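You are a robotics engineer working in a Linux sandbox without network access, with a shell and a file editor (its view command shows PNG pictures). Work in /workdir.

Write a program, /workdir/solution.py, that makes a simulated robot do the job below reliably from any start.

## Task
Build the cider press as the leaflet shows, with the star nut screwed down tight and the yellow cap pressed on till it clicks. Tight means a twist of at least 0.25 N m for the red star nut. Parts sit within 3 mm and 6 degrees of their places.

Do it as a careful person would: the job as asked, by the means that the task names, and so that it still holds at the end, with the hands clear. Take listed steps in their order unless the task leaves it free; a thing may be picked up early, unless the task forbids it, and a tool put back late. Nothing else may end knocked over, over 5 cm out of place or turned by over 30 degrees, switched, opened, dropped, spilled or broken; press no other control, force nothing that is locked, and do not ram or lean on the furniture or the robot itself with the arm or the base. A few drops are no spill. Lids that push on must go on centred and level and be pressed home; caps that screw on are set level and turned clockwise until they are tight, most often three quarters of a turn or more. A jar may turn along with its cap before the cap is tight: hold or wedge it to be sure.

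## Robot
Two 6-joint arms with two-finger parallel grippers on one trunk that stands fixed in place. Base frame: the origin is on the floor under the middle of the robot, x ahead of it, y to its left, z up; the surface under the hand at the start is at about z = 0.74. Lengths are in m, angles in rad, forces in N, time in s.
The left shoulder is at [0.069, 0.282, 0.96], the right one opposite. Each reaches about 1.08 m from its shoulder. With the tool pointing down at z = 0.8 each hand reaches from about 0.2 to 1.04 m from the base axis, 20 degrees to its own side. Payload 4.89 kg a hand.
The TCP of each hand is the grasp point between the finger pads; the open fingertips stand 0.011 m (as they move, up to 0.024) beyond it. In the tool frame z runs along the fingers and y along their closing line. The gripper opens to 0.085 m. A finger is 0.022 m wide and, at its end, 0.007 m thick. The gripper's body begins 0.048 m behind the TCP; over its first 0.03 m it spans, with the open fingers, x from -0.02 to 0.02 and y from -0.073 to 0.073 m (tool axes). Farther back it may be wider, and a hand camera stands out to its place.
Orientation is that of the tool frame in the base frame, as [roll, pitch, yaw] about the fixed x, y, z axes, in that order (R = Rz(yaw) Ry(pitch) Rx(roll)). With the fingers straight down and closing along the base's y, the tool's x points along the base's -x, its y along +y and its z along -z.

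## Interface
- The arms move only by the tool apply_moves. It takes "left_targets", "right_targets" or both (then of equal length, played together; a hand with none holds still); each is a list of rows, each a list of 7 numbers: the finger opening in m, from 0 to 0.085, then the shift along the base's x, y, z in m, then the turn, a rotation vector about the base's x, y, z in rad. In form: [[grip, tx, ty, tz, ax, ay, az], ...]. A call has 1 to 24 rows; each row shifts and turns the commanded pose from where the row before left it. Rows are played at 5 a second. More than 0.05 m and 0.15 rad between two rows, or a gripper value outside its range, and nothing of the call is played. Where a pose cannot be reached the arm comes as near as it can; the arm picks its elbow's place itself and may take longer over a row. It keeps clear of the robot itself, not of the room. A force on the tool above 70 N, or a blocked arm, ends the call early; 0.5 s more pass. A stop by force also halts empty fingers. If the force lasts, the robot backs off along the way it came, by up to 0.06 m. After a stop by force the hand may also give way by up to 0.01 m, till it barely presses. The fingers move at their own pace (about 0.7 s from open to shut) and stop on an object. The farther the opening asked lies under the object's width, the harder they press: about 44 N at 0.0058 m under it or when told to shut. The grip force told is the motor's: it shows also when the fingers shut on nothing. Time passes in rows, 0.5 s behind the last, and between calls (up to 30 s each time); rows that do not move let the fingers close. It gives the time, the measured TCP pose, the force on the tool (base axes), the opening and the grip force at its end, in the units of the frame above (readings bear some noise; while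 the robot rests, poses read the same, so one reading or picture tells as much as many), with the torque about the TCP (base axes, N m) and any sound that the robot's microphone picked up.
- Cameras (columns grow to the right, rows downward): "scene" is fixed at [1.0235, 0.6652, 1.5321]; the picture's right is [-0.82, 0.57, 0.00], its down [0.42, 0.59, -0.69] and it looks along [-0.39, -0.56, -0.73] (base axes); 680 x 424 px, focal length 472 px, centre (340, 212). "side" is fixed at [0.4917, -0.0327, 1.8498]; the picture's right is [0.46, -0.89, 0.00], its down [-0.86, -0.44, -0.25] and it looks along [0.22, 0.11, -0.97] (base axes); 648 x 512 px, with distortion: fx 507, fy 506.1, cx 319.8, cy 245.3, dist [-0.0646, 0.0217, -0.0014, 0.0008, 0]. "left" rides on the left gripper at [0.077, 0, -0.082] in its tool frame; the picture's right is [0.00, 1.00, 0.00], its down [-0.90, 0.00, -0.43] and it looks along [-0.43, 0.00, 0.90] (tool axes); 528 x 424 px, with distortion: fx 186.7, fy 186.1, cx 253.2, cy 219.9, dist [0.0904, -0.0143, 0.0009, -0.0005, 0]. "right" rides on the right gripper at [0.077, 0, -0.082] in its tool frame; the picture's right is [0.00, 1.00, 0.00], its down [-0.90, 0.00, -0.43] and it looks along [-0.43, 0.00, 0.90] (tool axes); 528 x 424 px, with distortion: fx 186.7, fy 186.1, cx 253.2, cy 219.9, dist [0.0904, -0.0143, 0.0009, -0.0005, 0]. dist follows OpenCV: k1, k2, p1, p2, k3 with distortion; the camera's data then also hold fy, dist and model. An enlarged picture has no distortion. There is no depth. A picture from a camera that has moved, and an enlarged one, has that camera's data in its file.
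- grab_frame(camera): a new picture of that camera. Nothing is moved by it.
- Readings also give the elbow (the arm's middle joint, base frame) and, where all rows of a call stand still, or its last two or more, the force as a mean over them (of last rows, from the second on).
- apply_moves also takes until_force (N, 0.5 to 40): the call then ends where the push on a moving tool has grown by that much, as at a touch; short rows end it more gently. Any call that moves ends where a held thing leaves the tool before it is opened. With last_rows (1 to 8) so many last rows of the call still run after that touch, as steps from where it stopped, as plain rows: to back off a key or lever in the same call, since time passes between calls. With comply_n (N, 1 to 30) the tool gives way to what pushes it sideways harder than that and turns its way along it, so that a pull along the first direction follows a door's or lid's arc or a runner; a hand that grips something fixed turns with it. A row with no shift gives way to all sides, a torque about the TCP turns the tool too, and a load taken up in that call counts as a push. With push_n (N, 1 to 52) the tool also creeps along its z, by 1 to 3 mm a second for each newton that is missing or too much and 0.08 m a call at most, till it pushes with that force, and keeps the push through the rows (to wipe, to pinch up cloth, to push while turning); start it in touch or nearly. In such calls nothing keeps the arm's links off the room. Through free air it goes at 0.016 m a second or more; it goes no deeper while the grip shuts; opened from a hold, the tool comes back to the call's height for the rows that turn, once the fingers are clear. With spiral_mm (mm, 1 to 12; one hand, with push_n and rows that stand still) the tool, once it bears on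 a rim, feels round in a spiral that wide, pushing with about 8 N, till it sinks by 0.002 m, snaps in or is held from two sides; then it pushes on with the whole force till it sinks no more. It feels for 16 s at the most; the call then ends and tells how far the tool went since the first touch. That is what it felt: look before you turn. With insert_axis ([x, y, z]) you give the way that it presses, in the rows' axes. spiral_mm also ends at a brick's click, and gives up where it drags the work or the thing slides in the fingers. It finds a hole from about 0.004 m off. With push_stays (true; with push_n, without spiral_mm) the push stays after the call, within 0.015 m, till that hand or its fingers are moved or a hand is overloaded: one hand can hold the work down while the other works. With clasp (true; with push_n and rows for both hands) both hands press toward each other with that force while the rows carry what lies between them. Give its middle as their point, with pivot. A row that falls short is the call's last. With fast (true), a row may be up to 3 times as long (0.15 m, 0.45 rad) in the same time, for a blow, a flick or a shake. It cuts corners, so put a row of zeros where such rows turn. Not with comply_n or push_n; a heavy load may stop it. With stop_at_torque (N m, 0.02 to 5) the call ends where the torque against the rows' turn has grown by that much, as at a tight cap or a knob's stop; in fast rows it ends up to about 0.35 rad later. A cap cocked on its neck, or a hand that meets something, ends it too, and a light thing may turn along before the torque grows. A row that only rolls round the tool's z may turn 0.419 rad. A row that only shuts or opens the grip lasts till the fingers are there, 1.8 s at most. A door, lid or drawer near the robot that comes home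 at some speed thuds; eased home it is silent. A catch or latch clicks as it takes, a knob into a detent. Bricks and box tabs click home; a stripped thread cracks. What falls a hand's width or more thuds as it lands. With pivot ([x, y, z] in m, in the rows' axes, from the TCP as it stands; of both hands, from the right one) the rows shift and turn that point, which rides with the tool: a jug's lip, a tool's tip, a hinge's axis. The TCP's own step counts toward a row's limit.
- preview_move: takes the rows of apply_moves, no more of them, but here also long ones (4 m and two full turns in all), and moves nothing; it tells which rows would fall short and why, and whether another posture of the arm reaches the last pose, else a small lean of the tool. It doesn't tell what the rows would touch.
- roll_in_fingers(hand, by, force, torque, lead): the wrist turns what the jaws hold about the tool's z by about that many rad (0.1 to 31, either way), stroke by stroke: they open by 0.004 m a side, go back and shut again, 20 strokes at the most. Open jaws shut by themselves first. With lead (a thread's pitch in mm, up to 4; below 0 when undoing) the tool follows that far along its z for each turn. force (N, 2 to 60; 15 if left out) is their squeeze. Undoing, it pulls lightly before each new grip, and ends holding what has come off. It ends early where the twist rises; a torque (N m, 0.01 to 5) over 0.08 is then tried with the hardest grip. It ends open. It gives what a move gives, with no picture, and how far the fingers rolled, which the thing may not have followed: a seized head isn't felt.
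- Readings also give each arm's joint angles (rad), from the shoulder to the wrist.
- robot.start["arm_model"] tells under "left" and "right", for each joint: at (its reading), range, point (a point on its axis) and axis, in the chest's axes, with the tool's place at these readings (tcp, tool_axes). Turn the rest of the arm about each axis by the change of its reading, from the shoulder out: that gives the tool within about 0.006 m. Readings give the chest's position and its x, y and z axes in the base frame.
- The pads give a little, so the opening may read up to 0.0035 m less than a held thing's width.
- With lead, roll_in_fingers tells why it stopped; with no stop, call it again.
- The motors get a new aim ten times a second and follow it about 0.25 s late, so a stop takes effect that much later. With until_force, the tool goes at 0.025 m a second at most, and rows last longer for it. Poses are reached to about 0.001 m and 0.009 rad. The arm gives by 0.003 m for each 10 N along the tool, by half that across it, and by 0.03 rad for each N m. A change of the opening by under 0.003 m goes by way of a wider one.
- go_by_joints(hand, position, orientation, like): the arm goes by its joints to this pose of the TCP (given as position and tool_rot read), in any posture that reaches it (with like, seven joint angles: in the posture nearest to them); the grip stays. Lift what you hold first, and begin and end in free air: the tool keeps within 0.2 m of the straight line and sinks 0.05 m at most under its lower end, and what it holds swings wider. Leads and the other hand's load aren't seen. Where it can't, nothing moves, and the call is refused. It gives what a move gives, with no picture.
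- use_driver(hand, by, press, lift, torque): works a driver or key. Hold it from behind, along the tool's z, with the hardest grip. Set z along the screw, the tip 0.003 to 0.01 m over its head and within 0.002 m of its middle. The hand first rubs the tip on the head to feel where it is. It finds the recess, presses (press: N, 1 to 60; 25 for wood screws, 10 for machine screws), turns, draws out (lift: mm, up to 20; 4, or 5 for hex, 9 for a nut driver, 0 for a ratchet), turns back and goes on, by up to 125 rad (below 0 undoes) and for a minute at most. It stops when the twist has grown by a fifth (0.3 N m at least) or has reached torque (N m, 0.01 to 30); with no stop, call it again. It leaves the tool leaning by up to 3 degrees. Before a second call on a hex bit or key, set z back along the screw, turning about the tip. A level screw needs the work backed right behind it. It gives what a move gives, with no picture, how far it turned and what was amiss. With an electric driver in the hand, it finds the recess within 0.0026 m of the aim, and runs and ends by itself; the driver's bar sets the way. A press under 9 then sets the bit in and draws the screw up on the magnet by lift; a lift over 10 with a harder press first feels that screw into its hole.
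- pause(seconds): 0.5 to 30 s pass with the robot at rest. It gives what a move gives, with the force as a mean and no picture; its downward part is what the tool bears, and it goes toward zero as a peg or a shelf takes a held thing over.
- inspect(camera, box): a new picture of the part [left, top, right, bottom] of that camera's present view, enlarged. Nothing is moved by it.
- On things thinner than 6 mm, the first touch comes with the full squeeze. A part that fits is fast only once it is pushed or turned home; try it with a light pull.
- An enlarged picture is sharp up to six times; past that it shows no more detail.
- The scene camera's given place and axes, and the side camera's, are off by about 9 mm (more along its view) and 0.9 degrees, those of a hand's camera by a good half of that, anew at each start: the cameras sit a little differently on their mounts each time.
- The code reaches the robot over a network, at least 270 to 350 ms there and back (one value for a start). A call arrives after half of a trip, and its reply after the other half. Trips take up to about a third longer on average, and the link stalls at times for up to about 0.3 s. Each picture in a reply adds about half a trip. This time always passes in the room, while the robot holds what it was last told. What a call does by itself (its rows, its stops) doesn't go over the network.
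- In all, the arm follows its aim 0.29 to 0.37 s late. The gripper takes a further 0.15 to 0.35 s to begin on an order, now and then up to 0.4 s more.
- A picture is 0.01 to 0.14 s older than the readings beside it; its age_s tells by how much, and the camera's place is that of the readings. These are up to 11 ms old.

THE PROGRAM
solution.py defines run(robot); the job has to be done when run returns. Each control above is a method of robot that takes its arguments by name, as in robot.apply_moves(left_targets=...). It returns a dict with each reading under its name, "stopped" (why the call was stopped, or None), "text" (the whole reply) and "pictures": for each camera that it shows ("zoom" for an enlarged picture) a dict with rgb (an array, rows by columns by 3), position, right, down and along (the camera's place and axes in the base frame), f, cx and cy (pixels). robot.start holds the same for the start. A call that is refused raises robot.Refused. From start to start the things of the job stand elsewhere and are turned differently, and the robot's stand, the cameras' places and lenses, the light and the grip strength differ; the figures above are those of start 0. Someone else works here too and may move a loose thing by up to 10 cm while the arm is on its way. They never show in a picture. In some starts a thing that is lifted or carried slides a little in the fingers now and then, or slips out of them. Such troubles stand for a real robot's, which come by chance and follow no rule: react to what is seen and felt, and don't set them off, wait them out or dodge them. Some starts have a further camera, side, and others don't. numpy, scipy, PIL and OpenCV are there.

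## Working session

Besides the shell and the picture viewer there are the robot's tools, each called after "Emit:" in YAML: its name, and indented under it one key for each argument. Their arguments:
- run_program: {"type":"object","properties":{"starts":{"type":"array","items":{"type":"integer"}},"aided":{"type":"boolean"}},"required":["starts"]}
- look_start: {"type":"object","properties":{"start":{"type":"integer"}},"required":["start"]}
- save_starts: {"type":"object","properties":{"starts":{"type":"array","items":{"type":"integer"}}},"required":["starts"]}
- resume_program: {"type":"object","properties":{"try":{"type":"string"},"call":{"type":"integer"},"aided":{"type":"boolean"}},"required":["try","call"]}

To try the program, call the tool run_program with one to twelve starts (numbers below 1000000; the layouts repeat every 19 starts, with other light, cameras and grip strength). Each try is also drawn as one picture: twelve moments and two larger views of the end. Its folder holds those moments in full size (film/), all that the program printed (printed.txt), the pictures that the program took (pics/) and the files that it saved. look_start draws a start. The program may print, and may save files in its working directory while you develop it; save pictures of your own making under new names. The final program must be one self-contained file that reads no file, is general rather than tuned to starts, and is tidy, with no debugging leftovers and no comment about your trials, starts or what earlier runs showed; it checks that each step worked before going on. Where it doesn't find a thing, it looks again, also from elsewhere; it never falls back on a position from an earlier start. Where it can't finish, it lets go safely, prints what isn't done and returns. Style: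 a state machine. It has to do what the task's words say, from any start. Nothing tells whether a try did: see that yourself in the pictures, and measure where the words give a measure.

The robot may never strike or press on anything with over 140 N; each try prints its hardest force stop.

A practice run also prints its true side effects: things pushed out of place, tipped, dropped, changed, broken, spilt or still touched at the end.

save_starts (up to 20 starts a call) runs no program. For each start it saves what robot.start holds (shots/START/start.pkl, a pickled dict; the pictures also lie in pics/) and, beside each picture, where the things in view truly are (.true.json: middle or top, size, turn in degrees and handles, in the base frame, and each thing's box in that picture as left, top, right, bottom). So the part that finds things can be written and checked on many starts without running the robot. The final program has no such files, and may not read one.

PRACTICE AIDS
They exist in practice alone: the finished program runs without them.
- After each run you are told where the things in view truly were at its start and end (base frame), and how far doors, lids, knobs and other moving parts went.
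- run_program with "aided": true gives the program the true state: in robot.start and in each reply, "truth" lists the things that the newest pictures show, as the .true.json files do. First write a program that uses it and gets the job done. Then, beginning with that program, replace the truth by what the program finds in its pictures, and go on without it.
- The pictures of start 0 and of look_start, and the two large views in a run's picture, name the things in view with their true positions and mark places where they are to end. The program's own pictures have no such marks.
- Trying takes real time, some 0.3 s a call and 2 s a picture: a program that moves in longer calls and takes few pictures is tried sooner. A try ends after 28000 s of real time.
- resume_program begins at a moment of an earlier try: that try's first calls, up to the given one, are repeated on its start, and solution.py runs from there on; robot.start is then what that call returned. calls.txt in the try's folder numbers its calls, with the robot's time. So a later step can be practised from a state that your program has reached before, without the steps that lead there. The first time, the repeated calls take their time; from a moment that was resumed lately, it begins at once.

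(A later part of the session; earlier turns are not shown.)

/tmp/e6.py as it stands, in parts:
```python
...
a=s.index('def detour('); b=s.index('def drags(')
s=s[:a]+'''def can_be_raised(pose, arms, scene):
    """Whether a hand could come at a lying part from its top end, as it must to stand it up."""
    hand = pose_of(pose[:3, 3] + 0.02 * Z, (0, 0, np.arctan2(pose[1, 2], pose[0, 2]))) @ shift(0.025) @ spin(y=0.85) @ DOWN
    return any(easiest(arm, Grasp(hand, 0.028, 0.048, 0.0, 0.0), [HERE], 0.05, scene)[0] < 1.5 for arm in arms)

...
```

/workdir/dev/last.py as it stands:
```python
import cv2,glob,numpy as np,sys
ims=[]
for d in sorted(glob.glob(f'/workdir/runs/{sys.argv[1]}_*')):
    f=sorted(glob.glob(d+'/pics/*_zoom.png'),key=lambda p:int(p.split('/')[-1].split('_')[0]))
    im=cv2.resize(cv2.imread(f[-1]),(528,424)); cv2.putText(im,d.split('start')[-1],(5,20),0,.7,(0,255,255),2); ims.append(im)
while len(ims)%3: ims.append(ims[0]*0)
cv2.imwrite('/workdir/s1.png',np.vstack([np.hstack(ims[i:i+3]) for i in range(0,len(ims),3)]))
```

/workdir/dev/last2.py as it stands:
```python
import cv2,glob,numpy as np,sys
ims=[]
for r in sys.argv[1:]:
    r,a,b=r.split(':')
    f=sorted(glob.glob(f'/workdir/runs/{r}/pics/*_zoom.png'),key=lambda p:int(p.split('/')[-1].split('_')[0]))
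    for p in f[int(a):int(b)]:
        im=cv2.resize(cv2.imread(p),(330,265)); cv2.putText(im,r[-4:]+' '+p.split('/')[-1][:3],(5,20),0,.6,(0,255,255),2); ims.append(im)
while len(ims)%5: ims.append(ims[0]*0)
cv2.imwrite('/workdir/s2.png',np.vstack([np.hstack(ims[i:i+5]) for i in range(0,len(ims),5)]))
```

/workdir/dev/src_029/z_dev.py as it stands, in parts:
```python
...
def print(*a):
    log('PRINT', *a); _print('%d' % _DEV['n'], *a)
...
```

View /workdir/s2.png

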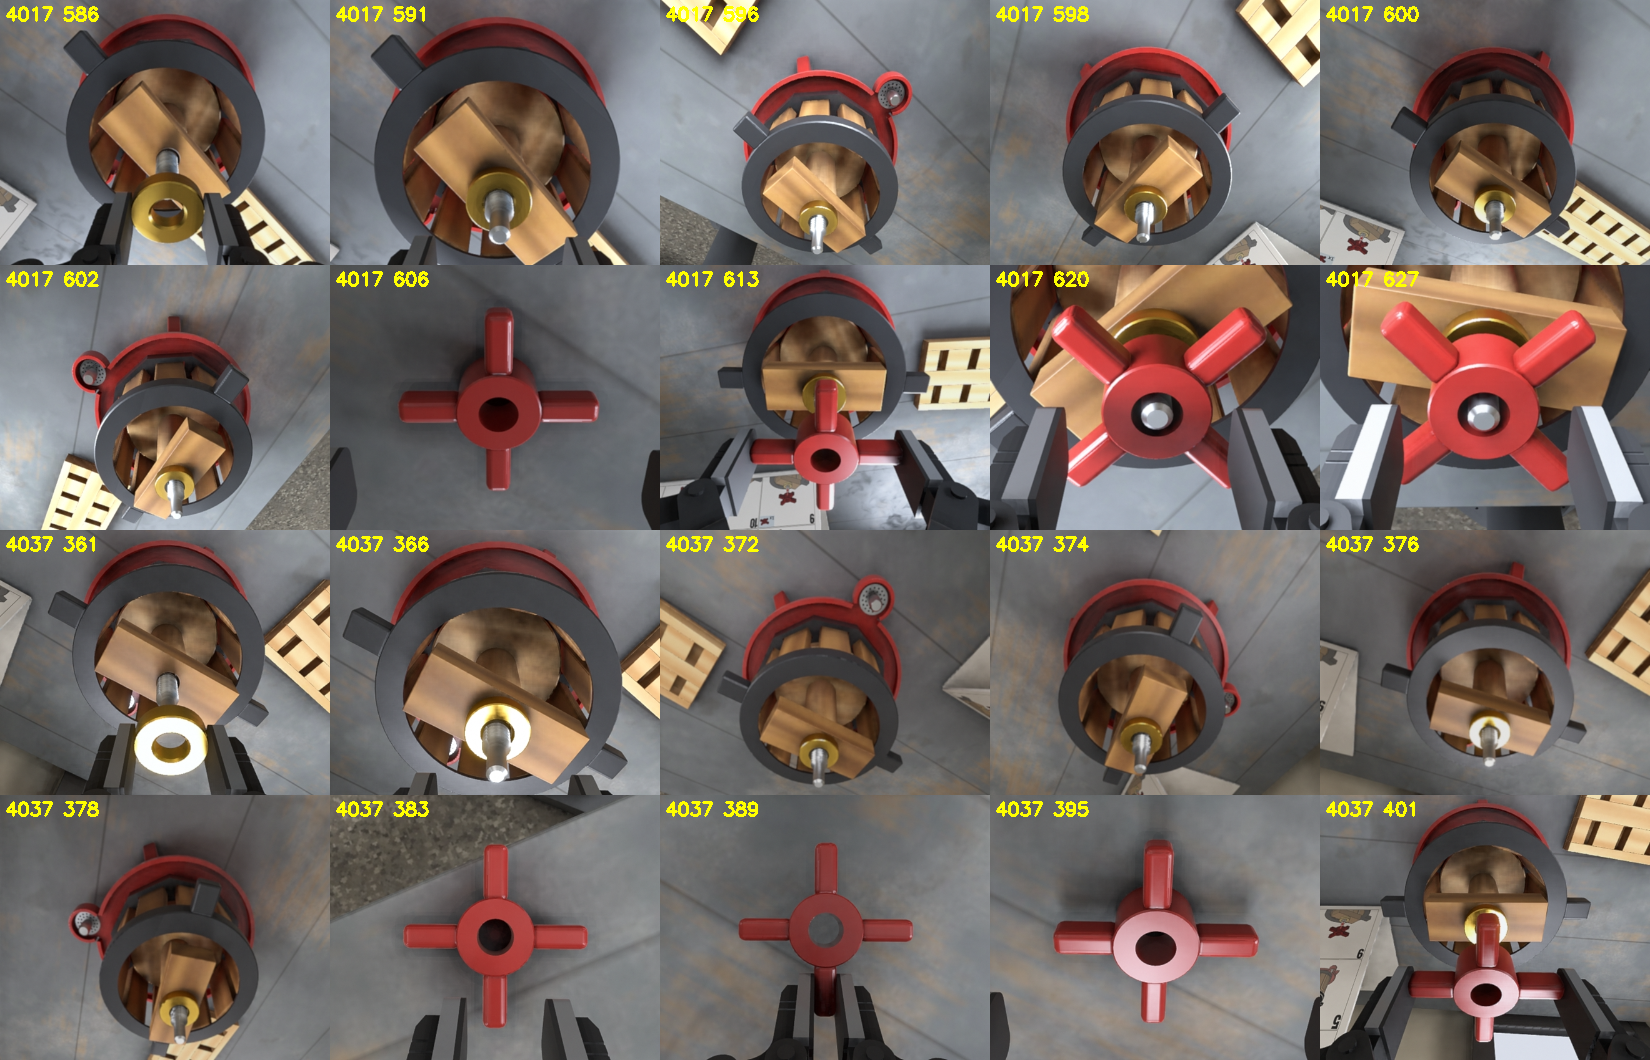

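```bash
cd /workdir; sed -n 1,40p solution.py; grep -n "#" solution.py | cut -c1-150; grep -n "open(\|pickle\|truth\|print(\|sleep" solution.py; python3 - <<'EOF'
import ast,re
s=open('solution.py').read(); t=ast.parse(s)
names=set()
for n in ast.walk(t):
    if isinstance(n,(ast.FunctionDef,ast.ClassDef)): names.add(n.name)
    if isinstance(n,(ast.Import,ast.ImportFrom)): names|={a.asname or a.name for a in n.names}
for n in t.body:
    if isinstance(n,ast.Assign):
        names|={x.id for tg in n.targets for x in ast.walk(tg) if isinstance(x,ast.Name)}
print('unused:',[n for n in names if len(re.findall(r'\b'+re.escape(n)+r'\b',s))<2])
EOF
cmp solution.py dev/final_029.py && echo same
```

```text
"""Builds the cider press of the leaflet with two arms and their hand cameras.

A state machine (class Job) surveys the table, calibrates the cameras on the pan
and then takes each step of the leaflet through find, pick, place, fasten and
check. Things are located by fitting their shapes to the edges in the pictures.
Poses are 4x4 matrices in the base frame; lengths are in m and angles in rad.
"""
import itertools
from collections import namedtuple
from contextlib import suppress
from functools import lru_cache

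import cv2
import numpy as np
from numpy.linalg import inv, norm
from scipy import ndimage
from scipy.optimize import least_squares
from scipy.spatial.transform import Rotation

DEG = np.pi / 180
TABLE = 0.74
ROUND = 18
HERE = np.eye(4)
X, Y, Z = np.eye(3)


# ---------------------------------------------------------------- poses

def pose_of(position=(0, 0, 0), turn=(0, 0, 0)):
    pose = np.eye(4)
    pose[:3, :3] = cv2.Rodrigues(np.array(turn, float))[0]
    pose[:3, 3] = position
    return pose


def shift(x=0.0, y=0.0, z=0.0):
    return pose_of((x, y, z))


def spin(x=0.0, y=0.0, z=0.0):
27:# ---------------------------------------------------------------- poses
90:# ---------------------------------------------------------------- shapes
262:# ---------------------------------------------------------------- the kit
317:# ---------------------------------------------------------------- the gripper
368:# ---------------------------------------------------------------- fitting shapes to pictures
376:# score tells how well the edges agree, proof the same for those that show each shift and turn.
622:# ---------------------------------------------------------------- finding things on the table
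750:# ---------------------------------------------------------------- finding a lost part, however it lies
852:# ---------------------------------------------------------------- arms
856:# The greatest swing toward the other arm, bend of the elbow, side lean and roll.
1123:# ---------------------------------------------------------------- steps and grasps
1128:# A part, its seat and how it gets there. turns are the ways in which it may sit, entries the
1129:# heights above the seat at which it may first touch something, and gate is the shift from the
1130:# seat to where it is brought first, clear of everything.
1133:# The upward part of the tool's z when the fingers come in as flat as they may.
1136:# Where a fallen part can be pinched: a point, the closing line through it, and the width.
1329:# ---------------------------------------------------------------- the job
1338:# A part that stops further than this below the rim of its seat has met a chamfer.
1392:    # What is where
1449:    # Looking
1558:    # Planning and moving
1647:    # States
680:            mask |= footprint(body, shift(*-self.corner) @ pose, mask.shape)
700:            inside = footprint(body, shift(half * CELL, half * CELL) @ spin(z=turn), (2 * half + 1,) * 2)
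740:def footprint(body, pose, shape):
1381:                print(f"{self.part.step.name if self.goal else 'survey'}: {trouble}")
1744:                print(f"{part.step.name}: it seems to have shifted")
1955:        print("Not done:", ", ".join(part.step.name for part in self.parts if part not in self.built))
unused: ['__iter__']
same
```

Emit:
run_program:
  starts: [4009,4011,4023,4024,4025,4026,4027,4031,4034,4036]

```text
start 4009: the program ran to its end; ended at 1023 s after 417 calls; force stops 0; side effects: none; picture: runs/030_start4009/film.png
truly, at the start (base frame, m): cider press pan middle [0.736, 0.096, 0.848], turned -86.0 degrees; slotted foot ring middle [0.518, 0.295, 0.748], turned 176.0 degrees; oak stave middle [0.671, 0.486, 0.796], turned -81.0 degrees; oak stave middle [0.678, 0.442, 0.796], turned -81.0 degrees; oak stave middle [0.684, 0.399, 0.796], turned -81.0 degrees; oak stave middle [0.691, 0.355, 0.796], turned -81.0 degrees; oak stave middle [0.698, 0.312, 0.796], turned -81.0 degrees; oak stave middle [0.724, 0.494, 0.796], turned -81.0 degrees; oak stave middle [0.731, 0.451, 0.796], turned -81.0 degrees; oak stave middle [0.738, 0.407, 0.796], turned -81.0 degrees; oak stave middle [0.745, 0.364, 0.796], turned -81.0 degrees; oak stave middle [0.751, 0.32, 0.796], turned -81.0 degrees; top hoop middle [0.776, -0.109, 0.748], turned -8.0 degrees; pressing plate middle [0.723, -0.366, 0.785], turned -106.0 degrees; pressure block middle [0.56, 0.042, 0.751], turned -119.0 degrees; thrust ring middle [0.562, -0.16, 0.745], turned 6.0 degrees
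truly, at the end (base frame, m): cider press pan middle [0.736, 0.096, 0.848], turned -86.0 degrees; slotted foot ring middle [0.748, 0.097, 0.793], turned 94.0 degrees; oak stave middle [0.807, 0.082, 0.835], turned 166.0 degrees; oak stave middle [0.787, 0.05, 0.835], turned -50.0 degrees; oak stave middle [0.805, 0.12, 0.835], turned -158.0 degrees; oak stave middle [0.753, 0.036, 0.835], turned -86.0 degrees; oak stave middle [0.78, 0.149, 0.835], turned -122.0 degrees; oak stave middle [0.716, 0.044, 0.835], turned -122.0 degrees; oak stave middle [0.744, 0.158, 0.835], turned -86.0 degrees; oak stave middle [0.691, 0.074, 0.835], turned -158.0 degrees; oak stave middle [0.708, 0.144, 0.835], turned -50.0 degrees; oak stave middle [0.688, 0.111, 0.835], turned -14.0 degrees; top hoop middle [0.748, 0.098, 0.88], turned -86.0 degrees; pressing plate middle [0.747, 0.097, 0.845], turned -72.0 degrees; pressure block middle [0.747, 0.098, 0.901], turned 94.0 degrees; thrust ring middle [0.748, 0.097, 0.917], turned 19.0 degrees
strainer: it is not where it was
stave: it does not seem to sit right
thrust ring: it does not seem to sit right

start 4011: the program ran to its end; ended at 1051 s after 420 calls; force stops 0; side effects: none; picture: runs/030_start4011/film.png
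truly, at the start (base frame, m): cider press pan middle [0.498, 0.015, 0.848], turned -90.0 degrees; slotted foot ring middle [0.392, 0.216, 0.748], turned -92.0 degrees; oak stave middle [0.562, 0.373, 0.796], turned -102.0 degrees; oak stave middle [0.553, 0.33, 0.796], turned -102.0 degrees; oak stave middle [0.544, 0.287, 0.796], turned -102.0 degrees; oak stave middle [0.534, 0.244, 0.796], turned -102.0 degrees; oak stave middle [0.525, 0.201, 0.796], turned -102.0 degrees; oak stave middle [0.615, 0.361, 0.796], turned -102.0 degrees; oak stave middle [0.606, 0.318, 0.796], turned -102.0 degrees; oak stave middle [0.596, 0.275, 0.796], turned -102.0 degrees; oak stave middle [0.587, 0.232, 0.796], turned -102.0 degrees; oak stave middle [0.578, 0.189, 0.796], turned -102.0 degrees; top hoop middle [0.475, -0.187, 0.748], turned 8.0 degrees; pressing plate middle [0.581, -0.364, 0.785], turned -99.0 degrees; pressure block middle [0.32, -0.124, 0.751], turned 75.0 degrees; thrust ring middle [0.301, -0.232, 0.745], turned -5.0 degrees
truly, at the end (base frame, m): cider press pan middle [0.498, 0.015, 0.848], turned -90.0 degrees; slotted foot ring middle [0.51, 0.015, 0.793], turned -126.0 degrees; oak stave middle [0.51, -0.047, 0.835], turned -90.0 degrees; oak stave middle [0.546, -0.035, 0.835], turned -54.0 degrees; oak stave middle [0.568, -0.004, 0.835], turned 162.0 degrees; oak stave middle [0.568, 0.034, 0.835], turned -162.0 degrees; oak stave middle [0.474, -0.035, 0.835], turned -126.0 degrees; oak stave middle [0.51, 0.076, 0.835], turned -90.0 degrees; oak stave middle [0.546, 0.064, 0.835], turned -126.0 degrees; oak stave middle [0.452, -0.004, 0.835], turned -162.0 degrees; oak stave middle [0.452, 0.034, 0.835], turned 162.0 degrees; oak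 stave middle [0.473, 0.064, 0.835], turned -54.0 degrees; top hoop middle [0.51, 0.016, 0.88], turned 90.0 degrees; pressing plate middle [0.509, 0.015, 0.845], turned -49.0 degrees; pressure block middle [0.51, 0.015, 0.901], turned 91.0 degrees; thrust ring middle [0.51, 0.015, 0.917], turned 85.0 degrees
foot ring: the fingers did not close on it
stave: it does not seem to sit right
top hoop: it does not seem to sit right

start 4023: the program ran to its end; ended at 943 s after 393 calls; force stops 0; side effects: none; picture: runs/030_start4023/film.png
truly, at the start (base frame, m): cider press pan middle [0.698, 0.015, 0.848], turned -90.0 degrees; slotted foot ring middle [0.627, 0.251, 0.748], turned 102.0 degrees; oak stave middle [0.806, 0.329, 0.796], turned -87.0 degrees; oak stave middle [0.809, 0.285, 0.796], turned -87.0 degrees; oak stave middle [0.811, 0.241, 0.796], turned -87.0 degrees; oak stave middle [0.813, 0.197, 0.796], turned -87.0 degrees; oak stave middle [0.815, 0.153, 0.796], turned -87.0 degrees; oak stave middle [0.86, 0.331, 0.796], turned -87.0 degrees; oak stave middle [0.862, 0.287, 0.796], turned -87.0 degrees; oak stave middle [0.865, 0.243, 0.796], turned -87.0 degrees; oak stave middle [0.867, 0.199, 0.796], turned -87.0 degrees; oak stave middle [0.869, 0.155, 0.796], turned -87.0 degrees; top hoop middle [0.715, -0.204, 0.748], turned 97.0 degrees; pressing plate middle [0.755, -0.442, 0.785], turned 92.0 degrees; pressure block middle [0.536, -0.051, 0.751], turned -87.0 degrees; thrust ring middle [0.853, -0.292, 0.745], turned 14.0 degrees
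truly, at the end (base frame, m): cider press pan middle [0.698, 0.015, 0.848], turned -90.0 degrees; slotted foot ring middle [0.71, 0.015, 0.793], turned 90.0 degrees; oak stave middle [0.768, -0.004, 0.835], turned 162.0 degrees; oak stave middle [0.745, -0.035, 0.835], turned -54.0 degrees; oak stave middle [0.768, 0.034, 0.835], turned -162.0 degrees; oak stave middle [0.709, -0.047, 0.835], turned -90.0 degrees; oak stave middle [0.746, 0.065, 0.835], turned -126.0 degrees; oak stave middle [0.673, -0.035, 0.835], turned -126.0 degrees; oak stave middle [0.709, 0.077, 0.835], turned -90.0 degrees; oak stave middle [0.651, -0.004, 0.835], turned -162.0 degrees; oak stave middle [0.674, 0.065, 0.835], turned -54.0 degrees; oak stave middle [0.651, 0.033, 0.835], turned -18.0 degrees; top hoop middle [0.708, 0.015, 0.88], turned -90.0 degrees; pressing plate middle [0.71, 0.014, 0.845], turned 142.0 degrees; pressure block middle [0.709, 0.015, 0.901], turned -90.0 degrees; thrust ring middle [0.71, 0.015, 0.917], turned 44.0 degrees
top hoop: it does not seem to sit right

start 4024: the program ran to its end; ended at 1071 s after 446 calls; force stops 0; side effects: none; picture: runs/030_start4024/film.png
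truly, at the start (base frame, m): cider press pan middle [0.648, -0.035, 0.848], turned -90.0 degrees; slotted foot ring middle [0.583, 0.189, 0.748], turned 66.0 degrees; oak stave middle [0.738, 0.308, 0.796], turned -68.0 degrees; oak stave middle [0.754, 0.267, 0.796], turned -68.0 degrees; oak stave middle [0.771, 0.227, 0.796], turned -68.0 degrees; oak stave middle [0.787, 0.186, 0.796], turned -68.0 degrees; oak stave middle [0.803, 0.145, 0.796], turned -68.0 degrees; oak stave middle [0.788, 0.328, 0.796], turned -68.0 degrees; oak stave middle [0.804, 0.288, 0.796], turned -68.0 degrees; oak stave middle [0.821, 0.247, 0.796], turned -68.0 degrees; oak stave middle [0.837, 0.206, 0.796], turned -68.0 degrees; oak stave middle [0.854, 0.165, 0.796], turned -68.0 degrees; top hoop middle [0.64, -0.261, 0.748], turned -18.0 degrees; pressing plate middle [0.662, -0.443, 0.785], turned 5.0 degrees; pressure block middle [0.473, -0.211, 0.751], turned 97.0 degrees; thrust ring middle [0.447, -0.345, 0.745], turned -108.0 degrees
truly, at the end (base frame, m): cider press pan middle [0.648, -0.035, 0.848], turned -90.0 degrees; slotted foot ring middle [0.66, -0.035, 0.793], turned 54.0 degrees; oak stave middle [0.696, -0.085, 0.835], turned -54.0 degrees; oak stave middle [0.718, -0.055, 0.835], turned 162.0 degrees; oak stave middle [0.718, -0.017, 0.835], turned -162.0 degrees; oak stave middle [0.696, 0.014, 0.835], turned -126.0 degrees; oak stave middle [0.66, 0.026, 0.835], turned -90.0 degrees; oak stave middle [0.659, -0.097, 0.835], turned -90.0 degrees; oak stave middle [0.624, -0.085, 0.835], turned -126.0 degrees; oak stave middle [0.602, -0.054, 0.835], turned -162.0 degrees; oak stave middle [0.602, -0.016, 0.835], turned 162.0 degrees; oak stave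 middle [0.624, 0.014, 0.835], turned -55.0 degrees; top hoop middle [0.66, -0.037, 0.88], turned 90.0 degrees; pressing plate middle [0.66, -0.036, 0.845], turned 55.0 degrees; pressure block middle [0.659, -0.035, 0.901], turned 90.0 degrees; thrust ring middle [0.66, -0.035, 0.917], turned -57.0 degrees
top hoop: the right hand lost what it held
thrust ring: the right hand lost what it held
thrust ring: it does not seem to sit right

start 4025: the program ran to its end; ended at 1043 s after 416 calls; force stops 0; side effects: none; picture: runs/030_start4025/film.png
truly, at the start (base frame, m): cider press pan middle [0.76, -0.037, 0.848], turned -92.0 degrees; slotted foot ring middle [0.614, 0.328, 0.748], turned -80.0 degrees; oak stave middle [0.917, 0.289, 0.796], turned -127.0 degrees; oak stave middle [0.891, 0.253, 0.796], turned -127.0 degrees; oak stave middle [0.864, 0.218, 0.796], turned -127.0 degrees; oak stave middle [0.838, 0.183, 0.796], turned -127.0 degrees; oak stave middle [0.811, 0.148, 0.796], turned -127.0 degrees; oak stave middle [0.96, 0.256, 0.796], turned -127.0 degrees; oak stave middle [0.934, 0.221, 0.796], turned -127.0 degrees; oak stave middle [0.908, 0.186, 0.796], turned -127.0 degrees; oak stave middle [0.881, 0.151, 0.796], turned -127.0 degrees; oak stave middle [0.855, 0.115, 0.796], turned -127.0 degrees; top hoop middle [0.742, -0.265, 0.748], turned -69.0 degrees; pressing plate middle [0.756, -0.493, 0.785], turned -7.0 degrees; pressure block middle [0.551, -0.264, 0.751], turned 120.0 degrees; thrust ring middle [0.545, 0.015, 0.745], turned 99.0 degrees
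truly, at the end (base frame, m): cider press pan middle [0.76, -0.037, 0.848], turned -92.0 degrees; slotted foot ring middle [0.771, -0.038, 0.793], turned -128.0 degrees; oak stave middle [0.774, 0.024, 0.835], turned -92.0 degrees; oak stave middle [0.769, -0.099, 0.835], turned -92.0 degrees; oak stave middle [0.83, -0.021, 0.835], turned -164.0 degrees; oak stave middle [0.806, -0.089, 0.835], turned -56.0 degrees; oak stave middle [0.829, -0.059, 0.835], turned -20.0 degrees; oak stave middle [0.714, -0.017, 0.835], turned 161.0 degrees; oak stave middle [0.737, 0.013, 0.835], turned -56.0 degrees; oak stave middle [0.713, -0.054, 0.835], turned -164.0 degrees; oak stave middle [0.733, -0.086, 0.835], turned -128.0 degrees; oak stave middle [0.809, 0.011, 0.835], turned -128.0 degrees; top hoop middle [0.77, -0.038, 0.88], turned -91.0 degrees; pressing plate middle [0.771, -0.037, 0.845], turned 41.0 degrees; pressure block middle [0.772, -0.038, 0.901], turned -92.0 degrees; thrust ring middle [0.772, -0.038, 0.917], turned 107.0 degrees
pressure block: it is not where it was

start 4026: the program ran to its end; ended at 984 s after 404 calls; force stops 0; side effects: none; picture: runs/030_start4026/film.png
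truly, at the start (base frame, m): cider press pan middle [0.685, 0.02, 0.848], turned -89.0 degrees; slotted foot ring middle [0.615, 0.204, 0.748], turned -92.0 degrees; oak stave middle [0.852, 0.384, 0.796], turned -116.0 degrees; oak stave middle [0.833, 0.345, 0.796], turned -116.0 degrees; oak stave middle [0.814, 0.305, 0.796], turned -116.0 degrees; oak stave middle [0.794, 0.266, 0.796], turned -116.0 degrees; oak stave middle [0.775, 0.226, 0.796], turned -116.0 degrees; oak stave middle [0.901, 0.361, 0.796], turned -116.0 degrees; oak stave middle [0.881, 0.321, 0.796], turned -116.0 degrees; oak stave middle [0.862, 0.282, 0.796], turned -116.0 degrees; oak stave middle [0.843, 0.242, 0.796], turned -116.0 degrees; oak stave middle [0.824, 0.203, 0.796], turned -116.0 degrees; top hoop middle [0.716, -0.206, 0.748], turned -32.0 degrees; pressing plate middle [0.718, -0.417, 0.785], turned 79.0 degrees; pressure block middle [0.496, -0.005, 0.751], turned 100.0 degrees; thrust ring middle [0.555, -0.237, 0.745], turned 36.0 degrees
truly, at the end (base frame, m): cider press pan middle [0.685, 0.019, 0.848], turned -89.0 degrees; slotted foot ring middle [0.697, 0.02, 0.793], turned -126.0 degrees; oak stave middle [0.733, 0.07, 0.835], turned -126.0 degrees; oak stave middle [0.697, -0.042, 0.835], turned -89.0 degrees; oak stave middle [0.755, 0.039, 0.835], turned -162.0 degrees; oak stave middle [0.734, -0.03, 0.835], turned -53.0 degrees; oak stave middle [0.755, 0.001, 0.835], turned 163.0 degrees; oak stave middle [0.639, 0.039, 0.835], turned 163.0 degrees; oak stave middle [0.66, 0.069, 0.835], turned -54.0 degrees; oak stave middle [0.639, 0.0, 0.835], turned -162.0 degrees; oak stave middle [0.696, 0.081, 0.835], turned -90.0 degrees; oak stave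 middle [0.661, -0.03, 0.835], turned -126.0 degrees; top hoop middle [0.697, 0.02, 0.88], turned 91.0 degrees; pressing plate middle [0.696, 0.019, 0.845], turned 129.0 degrees; pressure block middle [0.698, 0.019, 0.901], turned 91.0 degrees; thrust ring middle [0.698, 0.02, 0.917], turned 66.0 degrees
top hoop: it does not seem to sit right

start 4027: the program ran to its end; ended at 1117 s after 450 calls; force stops 0; side effects: none; picture: runs/030_start4027/film.png
truly, at the start (base frame, m): cider press pan middle [0.648, 0.065, 0.848], turned -90.0 degrees; slotted foot ring middle [0.538, 0.327, 0.748], turned -167.0 degrees; oak stave middle [0.679, 0.435, 0.796], turned -87.0 degrees; oak stave middle [0.681, 0.391, 0.796], turned -87.0 degrees; oak stave middle [0.684, 0.348, 0.796], turned -87.0 degrees; oak stave middle [0.686, 0.304, 0.796], turned -87.0 degrees; oak stave middle [0.688, 0.26, 0.796], turned -87.0 degrees; oak stave middle [0.733, 0.438, 0.796], turned -87.0 degrees; oak stave middle [0.735, 0.394, 0.796], turned -87.0 degrees; oak stave middle [0.737, 0.351, 0.796], turned -87.0 degrees; oak stave middle [0.74, 0.307, 0.796], turned -87.0 degrees; oak stave middle [0.742, 0.263, 0.796], turned -87.0 degrees; top hoop middle [0.716, -0.15, 0.748], turned -81.0 degrees; pressing plate middle [0.723, -0.391, 0.785], turned 29.0 degrees; pressure block middle [0.516, -0.389, 0.751], turned -173.0 degrees; thrust ring middle [0.504, -0.294, 0.745], turned -82.0 degrees
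truly, at the end (base frame, m): cider press pan middle [0.648, 0.065, 0.848], turned -90.0 degrees; slotted foot ring middle [0.66, 0.065, 0.793], turned 125.0 degrees; oak stave middle [0.718, 0.045, 0.835], turned 161.0 degrees; oak stave middle [0.696, 0.015, 0.835], turned -55.0 degrees; oak stave middle [0.719, 0.083, 0.835], turned -163.0 degrees; oak stave middle [0.659, 0.003, 0.835], turned -91.0 degrees; oak stave middle [0.697, 0.114, 0.835], turned -127.0 degrees; oak stave middle [0.624, 0.016, 0.835], turned -127.0 degrees; oak stave middle [0.661, 0.127, 0.835], turned -91.0 degrees; oak stave middle [0.602, 0.046, 0.835], turned -163.0 degrees; oak stave middle [0.625, 0.115, 0.835], turned -54.0 degrees; oak stave middle [0.602, 0.084, 0.835], turned 162.0 degrees; top hoop middle [0.659, 0.064, 0.88], turned -90.0 degrees; pressing plate middle [0.66, 0.066, 0.845], turned 59.0 degrees; pressure block middle [0.66, 0.066, 0.901], turned -90.0 degrees; thrust ring middle [0.659, 0.065, 0.917], turned -51.0 degrees
top hoop: the right hand lost what it held
thrust ring: it is not where it was
thrust ring: it does not seem to sit right

start 4031: the program ran to its end; ended at 922 s after 396 calls; force stops 0; side effects: none; picture: runs/030_start4031/film.png
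truly, at the start (base frame, m): cider press pan middle [0.698, -0.077, 0.848], turned -92.0 degrees; slotted foot ring middle [0.579, 0.166, 0.748], turned 85.0 degrees; oak stave middle [0.729, 0.289, 0.796], turned -97.0 degrees; oak stave middle [0.723, 0.246, 0.796], turned -97.0 degrees; oak stave middle [0.718, 0.202, 0.796], turned -97.0 degrees; oak stave middle [0.712, 0.159, 0.796], turned -97.0 degrees; oak stave middle [0.706, 0.115, 0.796], turned -97.0 degrees; oak stave middle [0.783, 0.282, 0.796], turned -97.0 degrees; oak stave middle [0.777, 0.239, 0.796], turned -97.0 degrees; oak stave middle [0.771, 0.195, 0.796], turned -97.0 degrees; oak stave middle [0.765, 0.152, 0.796], turned -97.0 degrees; oak stave middle [0.76, 0.108, 0.796], turned -97.0 degrees; top hoop middle [0.729, -0.33, 0.748], turned -16.0 degrees; pressing plate middle [0.744, -0.536, 0.785], turned -23.0 degrees; pressure block middle [0.561, -0.237, 0.751], turned -97.0 degrees; thrust ring middle [0.568, -0.335, 0.745], turned 18.0 degrees
truly, at the end (base frame, m): cider press pan middle [0.698, -0.077, 0.848], turned -93.0 degrees; slotted foot ring middle [0.71, -0.078, 0.793], turned 52.0 degrees; oak stave middle [0.767, -0.099, 0.835], turned 160.0 degrees; oak stave middle [0.743, -0.129, 0.835], turned -56.0 degrees; oak stave middle [0.769, -0.061, 0.835], turned -165.0 degrees; oak stave middle [0.707, -0.139, 0.835], turned -92.0 degrees; oak stave middle [0.748, -0.03, 0.835], turned -129.0 degrees; oak stave middle [0.671, -0.126, 0.835], turned -129.0 degrees; oak stave middle [0.713, -0.016, 0.835], turned -93.0 degrees; oak stave middle [0.65, -0.094, 0.835], turned -165.0 degrees; oak stave middle [0.676, -0.026, 0.835], turned -57.0 degrees; oak stave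 middle [0.652, -0.056, 0.835], turned 160.0 degrees; top hoop middle [0.709, -0.076, 0.88], turned 87.0 degrees; pressing plate middle [0.709, -0.077, 0.845], turned 20.0 degrees; pressure block middle [0.709, -0.078, 0.901], turned -93.0 degrees; thrust ring middle [0.71, -0.078, 0.917], turned 44.0 degrees
pressing plate: it is not where it was

start 4034: the program ran to its end; ended at 1060 s after 441 calls; force stops 0; side effects: none; picture: runs/030_start4034/film.png
truly, at the start (base frame, m): cider press pan middle [0.362, 0.202, 0.848], turned -160.0 degrees; slotted foot ring middle [0.429, 0.529, 0.748], turned 104.0 degrees; oak stave middle [0.541, 0.374, 0.796], turned -90.0 degrees; oak stave middle [0.541, 0.33, 0.796], turned -90.0 degrees; oak stave middle [0.541, 0.286, 0.796], turned -90.0 degrees; oak stave middle [0.541, 0.242, 0.796], turned -90.0 degrees; oak stave middle [0.541, 0.198, 0.796], turned -90.0 degrees; oak stave middle [0.595, 0.374, 0.796], turned -90.0 degrees; oak stave middle [0.595, 0.33, 0.796], turned -90.0 degrees; oak stave middle [0.595, 0.286, 0.796], turned -90.0 degrees; oak stave middle [0.595, 0.242, 0.796], turned -90.0 degrees; oak stave middle [0.595, 0.198, 0.796], turned -90.0 degrees; top hoop middle [0.543, -0.084, 0.748], turned -176.0 degrees; pressing plate middle [0.573, -0.287, 0.785], turned -160.0 degrees; pressure block middle [0.342, -0.132, 0.751], turned 46.0 degrees; thrust ring middle [0.319, -0.014, 0.745], turned 159.0 degrees
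truly, at the end (base frame, m): cider press pan middle [0.362, 0.202, 0.848], turned -160.0 degrees; slotted foot ring middle [0.366, 0.19, 0.793], turned 56.0 degrees; oak stave middle [0.404, 0.142, 0.835], turned -52.0 degrees; oak stave middle [0.425, 0.173, 0.835], turned -16.0 degrees; oak stave middle [0.368, 0.128, 0.835], turned -88.0 degrees; oak stave middle [0.424, 0.211, 0.835], turned 21.0 degrees; oak stave middle [0.332, 0.139, 0.835], turned -124.0 degrees; oak stave middle [0.401, 0.241, 0.835], turned -124.0 degrees; oak stave middle [0.309, 0.169, 0.835], turned 20.0 degrees; oak stave middle [0.364, 0.252, 0.835], turned 92.0 degrees; oak stave middle [0.307, 0.206, 0.835], turned -16.0 degrees; oak stave middle [0.328, 0.238, 0.835], turned -52.0 degrees; top hoop middle [0.367, 0.19, 0.88], turned -159.0 degrees; pressing plate middle [0.366, 0.19, 0.845], turned -65.0 degrees; pressure block middle [0.367, 0.19, 0.901], turned 20.0 degrees; thrust ring middle [0.366, 0.19, 0.917], turned 159.0 degrees
pressing plate: the right hand lost what it held

start 4036: the program ran to its end; ended at 971 s after 408 calls; force stops 0; side effects: none; picture: runs/030_start4036/film.png
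truly, at the start (base frame, m): cider press pan middle [0.746, 0.086, 0.848], turned 80.0 degrees; slotted foot ring middle [0.629, 0.365, 0.748], turned -128.0 degrees; oak stave middle [0.802, 0.429, 0.796], turned -97.0 degrees; oak stave middle [0.797, 0.386, 0.796], turned -97.0 degrees; oak stave middle [0.791, 0.342, 0.796], turned -97.0 degrees; oak stave middle [0.785, 0.298, 0.796], turned -97.0 degrees; oak stave middle [0.78, 0.255, 0.796], turned -97.0 degrees; oak stave middle [0.856, 0.422, 0.796], turned -97.0 degrees; oak stave middle [0.85, 0.379, 0.796], turned -97.0 degrees; oak stave middle [0.844, 0.335, 0.796], turned -97.0 degrees; oak stave middle [0.839, 0.291, 0.796], turned -97.0 degrees; oak stave middle [0.833, 0.248, 0.796], turned -97.0 degrees; top hoop middle [0.78, -0.145, 0.748], turned -20.0 degrees; pressing plate middle [0.74, -0.341, 0.785], turned 178.0 degrees; pressure block middle [0.594, -0.094, 0.751], turned -56.0 degrees; thrust ring middle [0.587, -0.231, 0.745], turned -161.0 degrees
truly, at the end (base frame, m): cider press pan middle [0.746, 0.086, 0.848], turned 80.0 degrees; slotted foot ring middle [0.734, 0.088, 0.793], turned -139.0 degrees; oak stave middle [0.721, 0.028, 0.835], turned -102.0 degrees; oak stave middle [0.759, 0.032, 0.835], turned -67.0 degrees; oak stave middle [0.787, 0.057, 0.835], turned -31.0 degrees; oak stave middle [0.795, 0.094, 0.835], turned -175.0 degrees; oak stave middle [0.78, 0.129, 0.835], turned -139.0 degrees; oak stave middle [0.681, 0.12, 0.835], turned -31.0 degrees; oak stave middle [0.71, 0.144, 0.835], turned -66.0 degrees; oak stave middle [0.747, 0.148, 0.835], turned -103.0 degrees; oak stave middle [0.689, 0.047, 0.835], turned -139.0 degrees; oak stave middle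 [0.673, 0.082, 0.835], turned -175.0 degrees; top hoop middle [0.736, 0.088, 0.88], turned -101.0 degrees; pressing plate middle [0.733, 0.088, 0.845], turned -162.0 degrees; pressure block middle [0.735, 0.088, 0.901], turned 80.0 degrees; thrust ring middle [0.735, 0.089, 0.917], turned -143.0 degrees
top hoop: it does not seem to sit right
```

```bash
cd /workdir; cmp solution.py dev/final_029.py && echo same; cmp solution.py runs/030_start4009/solution.py && echo same_as_run; grep -H "" runs/029_*/printed.txt runs/030_*/printed.txt; python3 dev/last.py 030
```

```text
same
same_as_run
runs/029_start4010/printed.txt:star nut: it does not seem to sit right
runs/029_start4012/printed.txt:top hoop: the right hand lost what it held
runs/029_start4012/printed.txt:thrust ring: the right hand lost what it held
runs/029_start4012/printed.txt:thrust ring: the fingers did not close on it
runs/029_start4012/printed.txt:yellow cap: the left hand lost what it held
runs/029_start4012/printed.txt:yellow cap: it is not where it was
runs/029_start4014/printed.txt:stave: it does not seem to sit right
runs/029_start4014/printed.txt:top hoop: it does not seem to sit right
runs/029_start4015/printed.txt:thrust ring: it does not seem to sit right
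runs/029_start4015/printed.txt:star nut: the right hand lost what it held
runs/029_start4017/printed.txt:strainer: the right hand lost what it held
runs/029_start4017/printed.txt:strainer: it had to be drawn into the open
runs/029_start4017/printed.txt:stave: it does not seem to sit right
runs/029_start4017/printed.txt:pressure block: the right hand lost what it held
runs/029_start4017/printed.txt:pressure block: the left hand lost what it held
runs/029_start4021/printed.txt:strainer: it does not seem to sit right
runs/029_start4021/printed.txt:top hoop: it does not seem to sit right
runs/029_start4022/printed.txt:stave: it does not seem to sit right
runs/029_start4037/printed.txt:thrust ring: the fingers did not close on it
runs/030_start4009/printed.txt:strainer: it is not where it was
runs/030_start4009/printed.txt:stave: it does not seem to sit right
runs/030_start4009/printed.txt:thrust ring: it does not seem to sit right
runs/030_start4011/printed.txt:foot ring: the fingers did not close on it
runs/030_start4011/printed.txt:stave: it does not seem to sit right
runs/030_start4011/printed.txt:top hoop: it does not seem to sit right
runs/030_start4023/printed.txt:top hoop: it does not seem to sit right
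runs/030_start4024/printed.txt:top hoop: the right hand lost what it held
runs/030_start4024/printed.txt:thrust ring: the right hand lost what it held
runs/030_start4024/printed.txt:thrust ring: it does not seem to sit right
runs/030_start4025/printed.txt:pressure block: it is not where it was
runs/030_start4026/printed.txt:top hoop: it does not seem to sit right
runs/030_start4027/printed.txt:top hoop: the right hand lost what it held
runs/030_start4027/printed.txt:thrust ring: it is not where it was
runs/030_start4027/printed.txt:thrust ring: it does not seem to sit right
runs/030_start4031/printed.txt:pressing plate: it is not where it was
runs/030_start4034/printed.txt:pressing plate: the right hand lost what it held
runs/030_start4036/printed.txt:top hoop: it does not seem to sit right
```

View /workdir/s1.png

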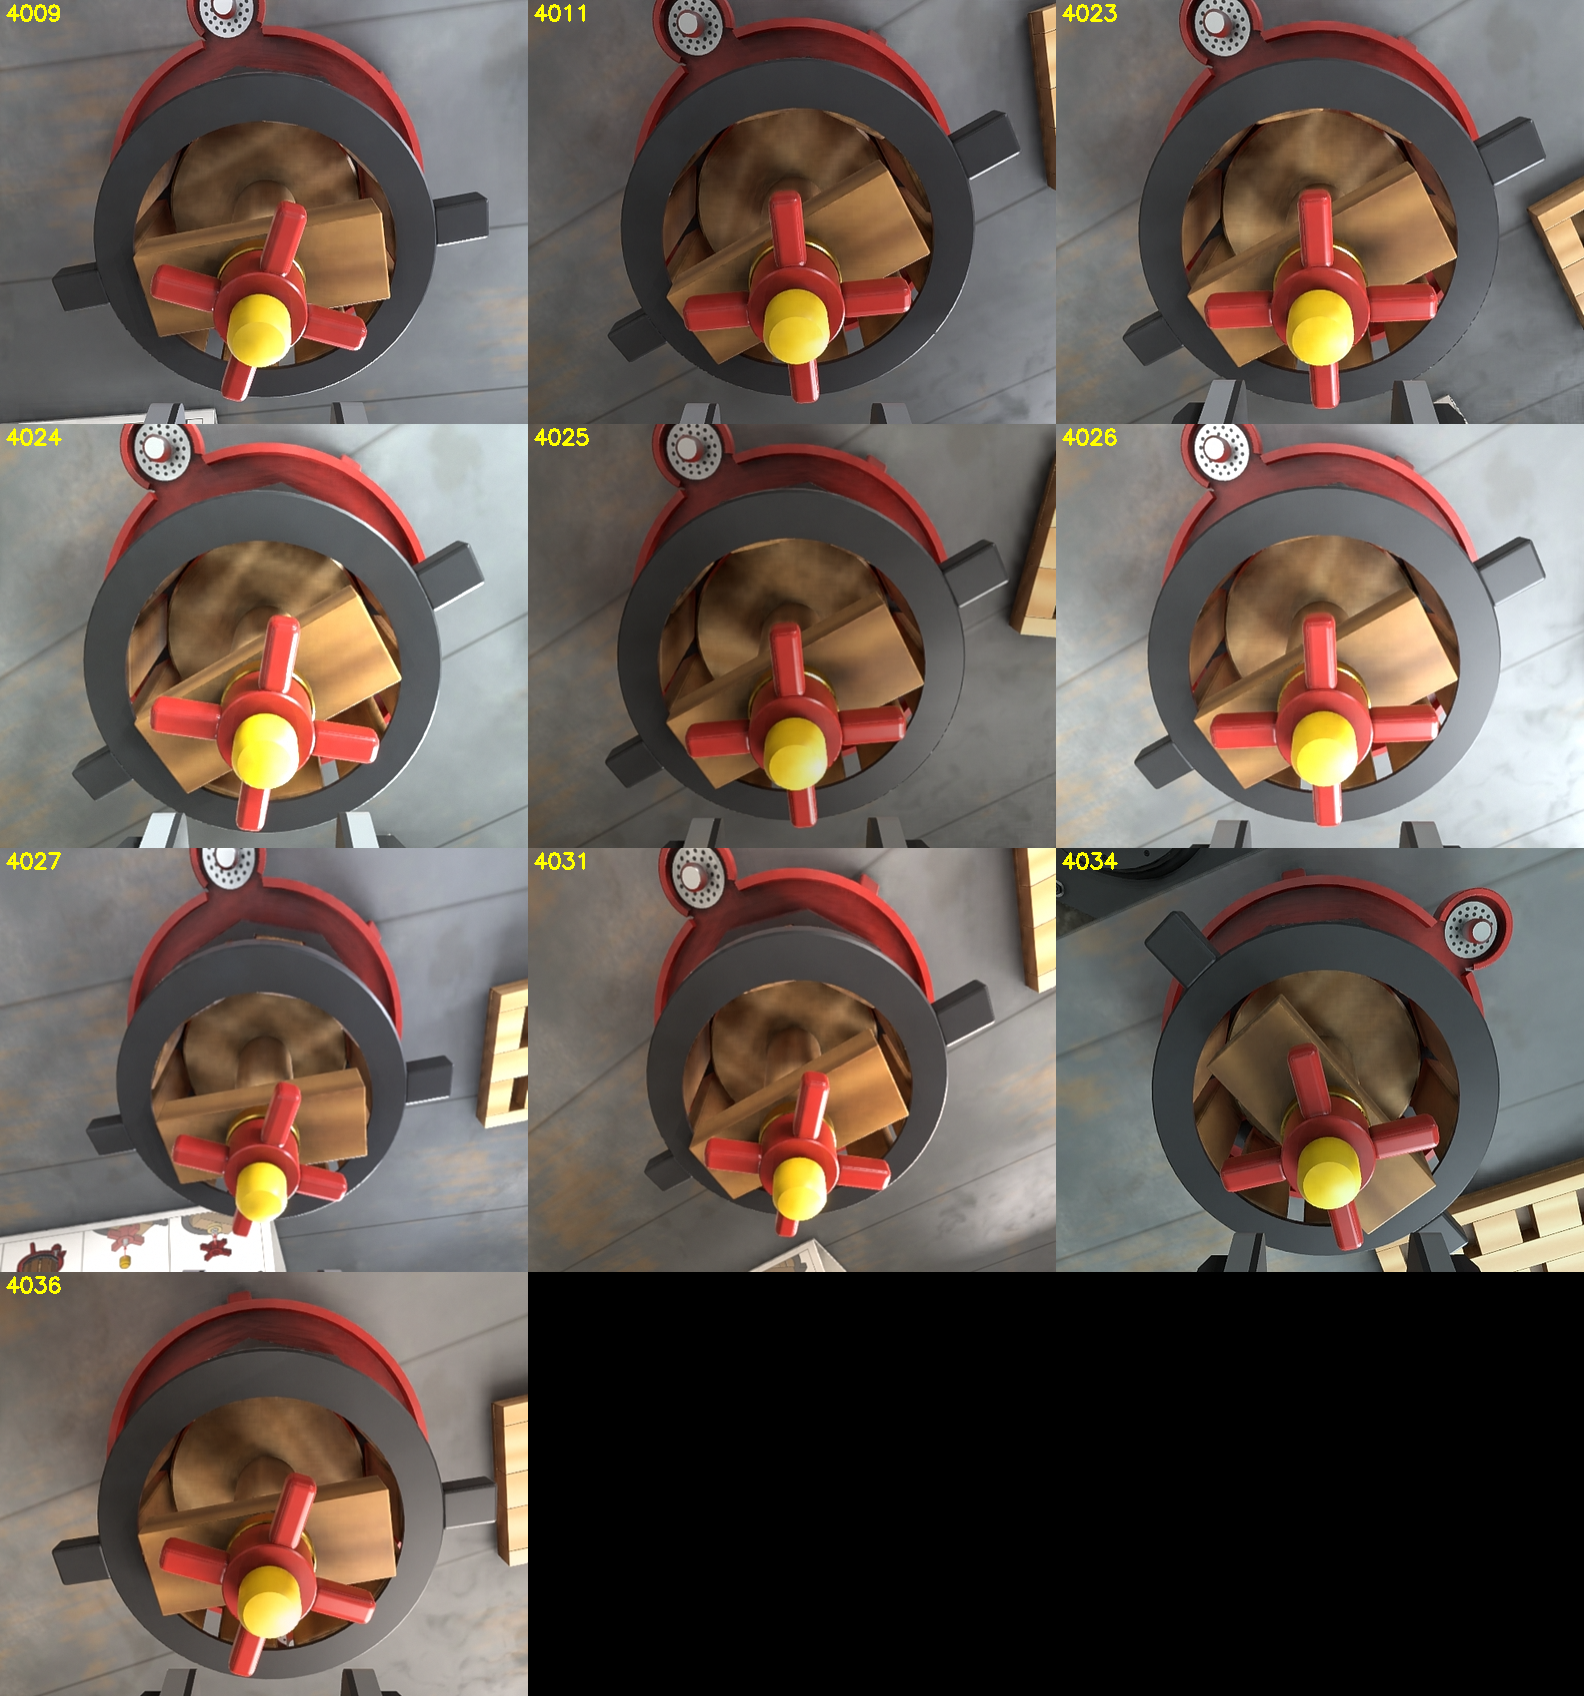

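```bash
cd /workdir; python3 dev/last2.py 030_start4036:-22:-12; for k in "lost what" "did not close" "not where it was" "sit right" "Not done"; do echo "$k: $(cat runs/029_*/printed.txt runs/030_*/printed.txt | grep -c "$k") events in $(grep -l "$k" runs/029_*/printed.txt runs/030_*/printed.txt | wc -l) tries"; done; python3 -c "
import glob
s=[int(d.split('start')[-1]) for d in glob.glob('runs/029_*')+glob.glob('runs/030_*')]; print(len(s), len({x%19 for x in s}))"
```

```text
lost what: 11 events in 6 tries
did not close: 3 events in 3 tries
not where it was: 5 events in 5 tries
sit right: 17 events in 13 tries
Not done: 0 events in 0 tries
22 19
```

View /workdir/s2.png

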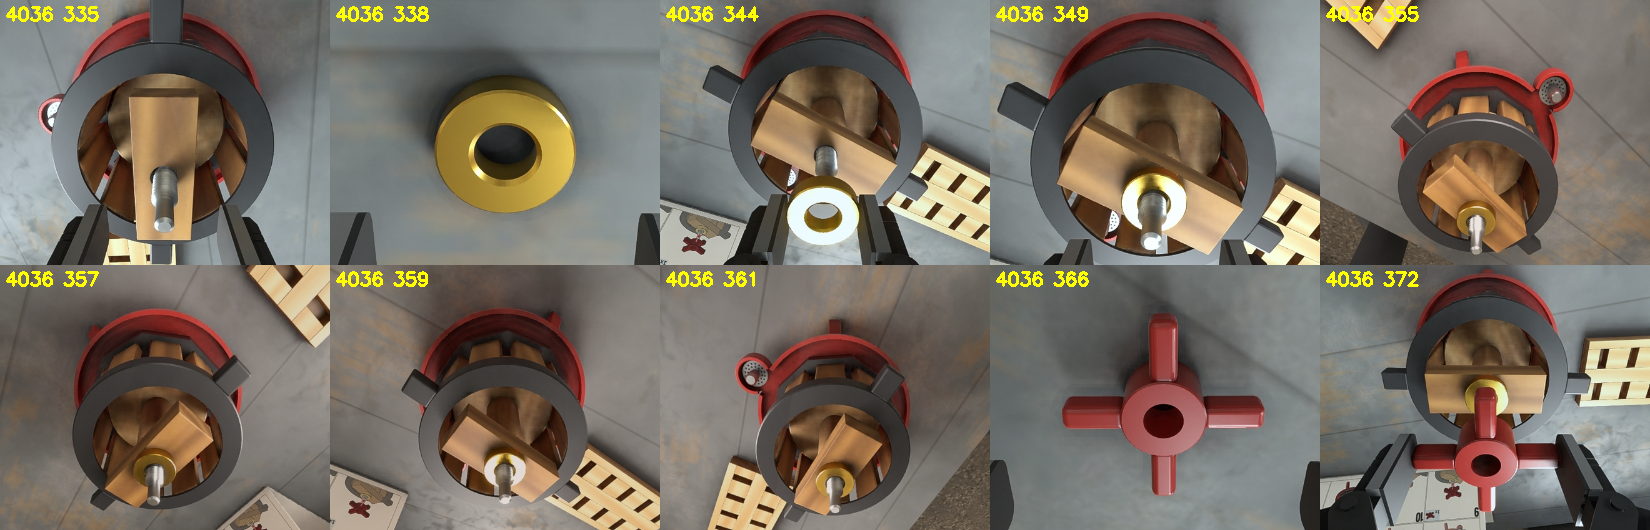

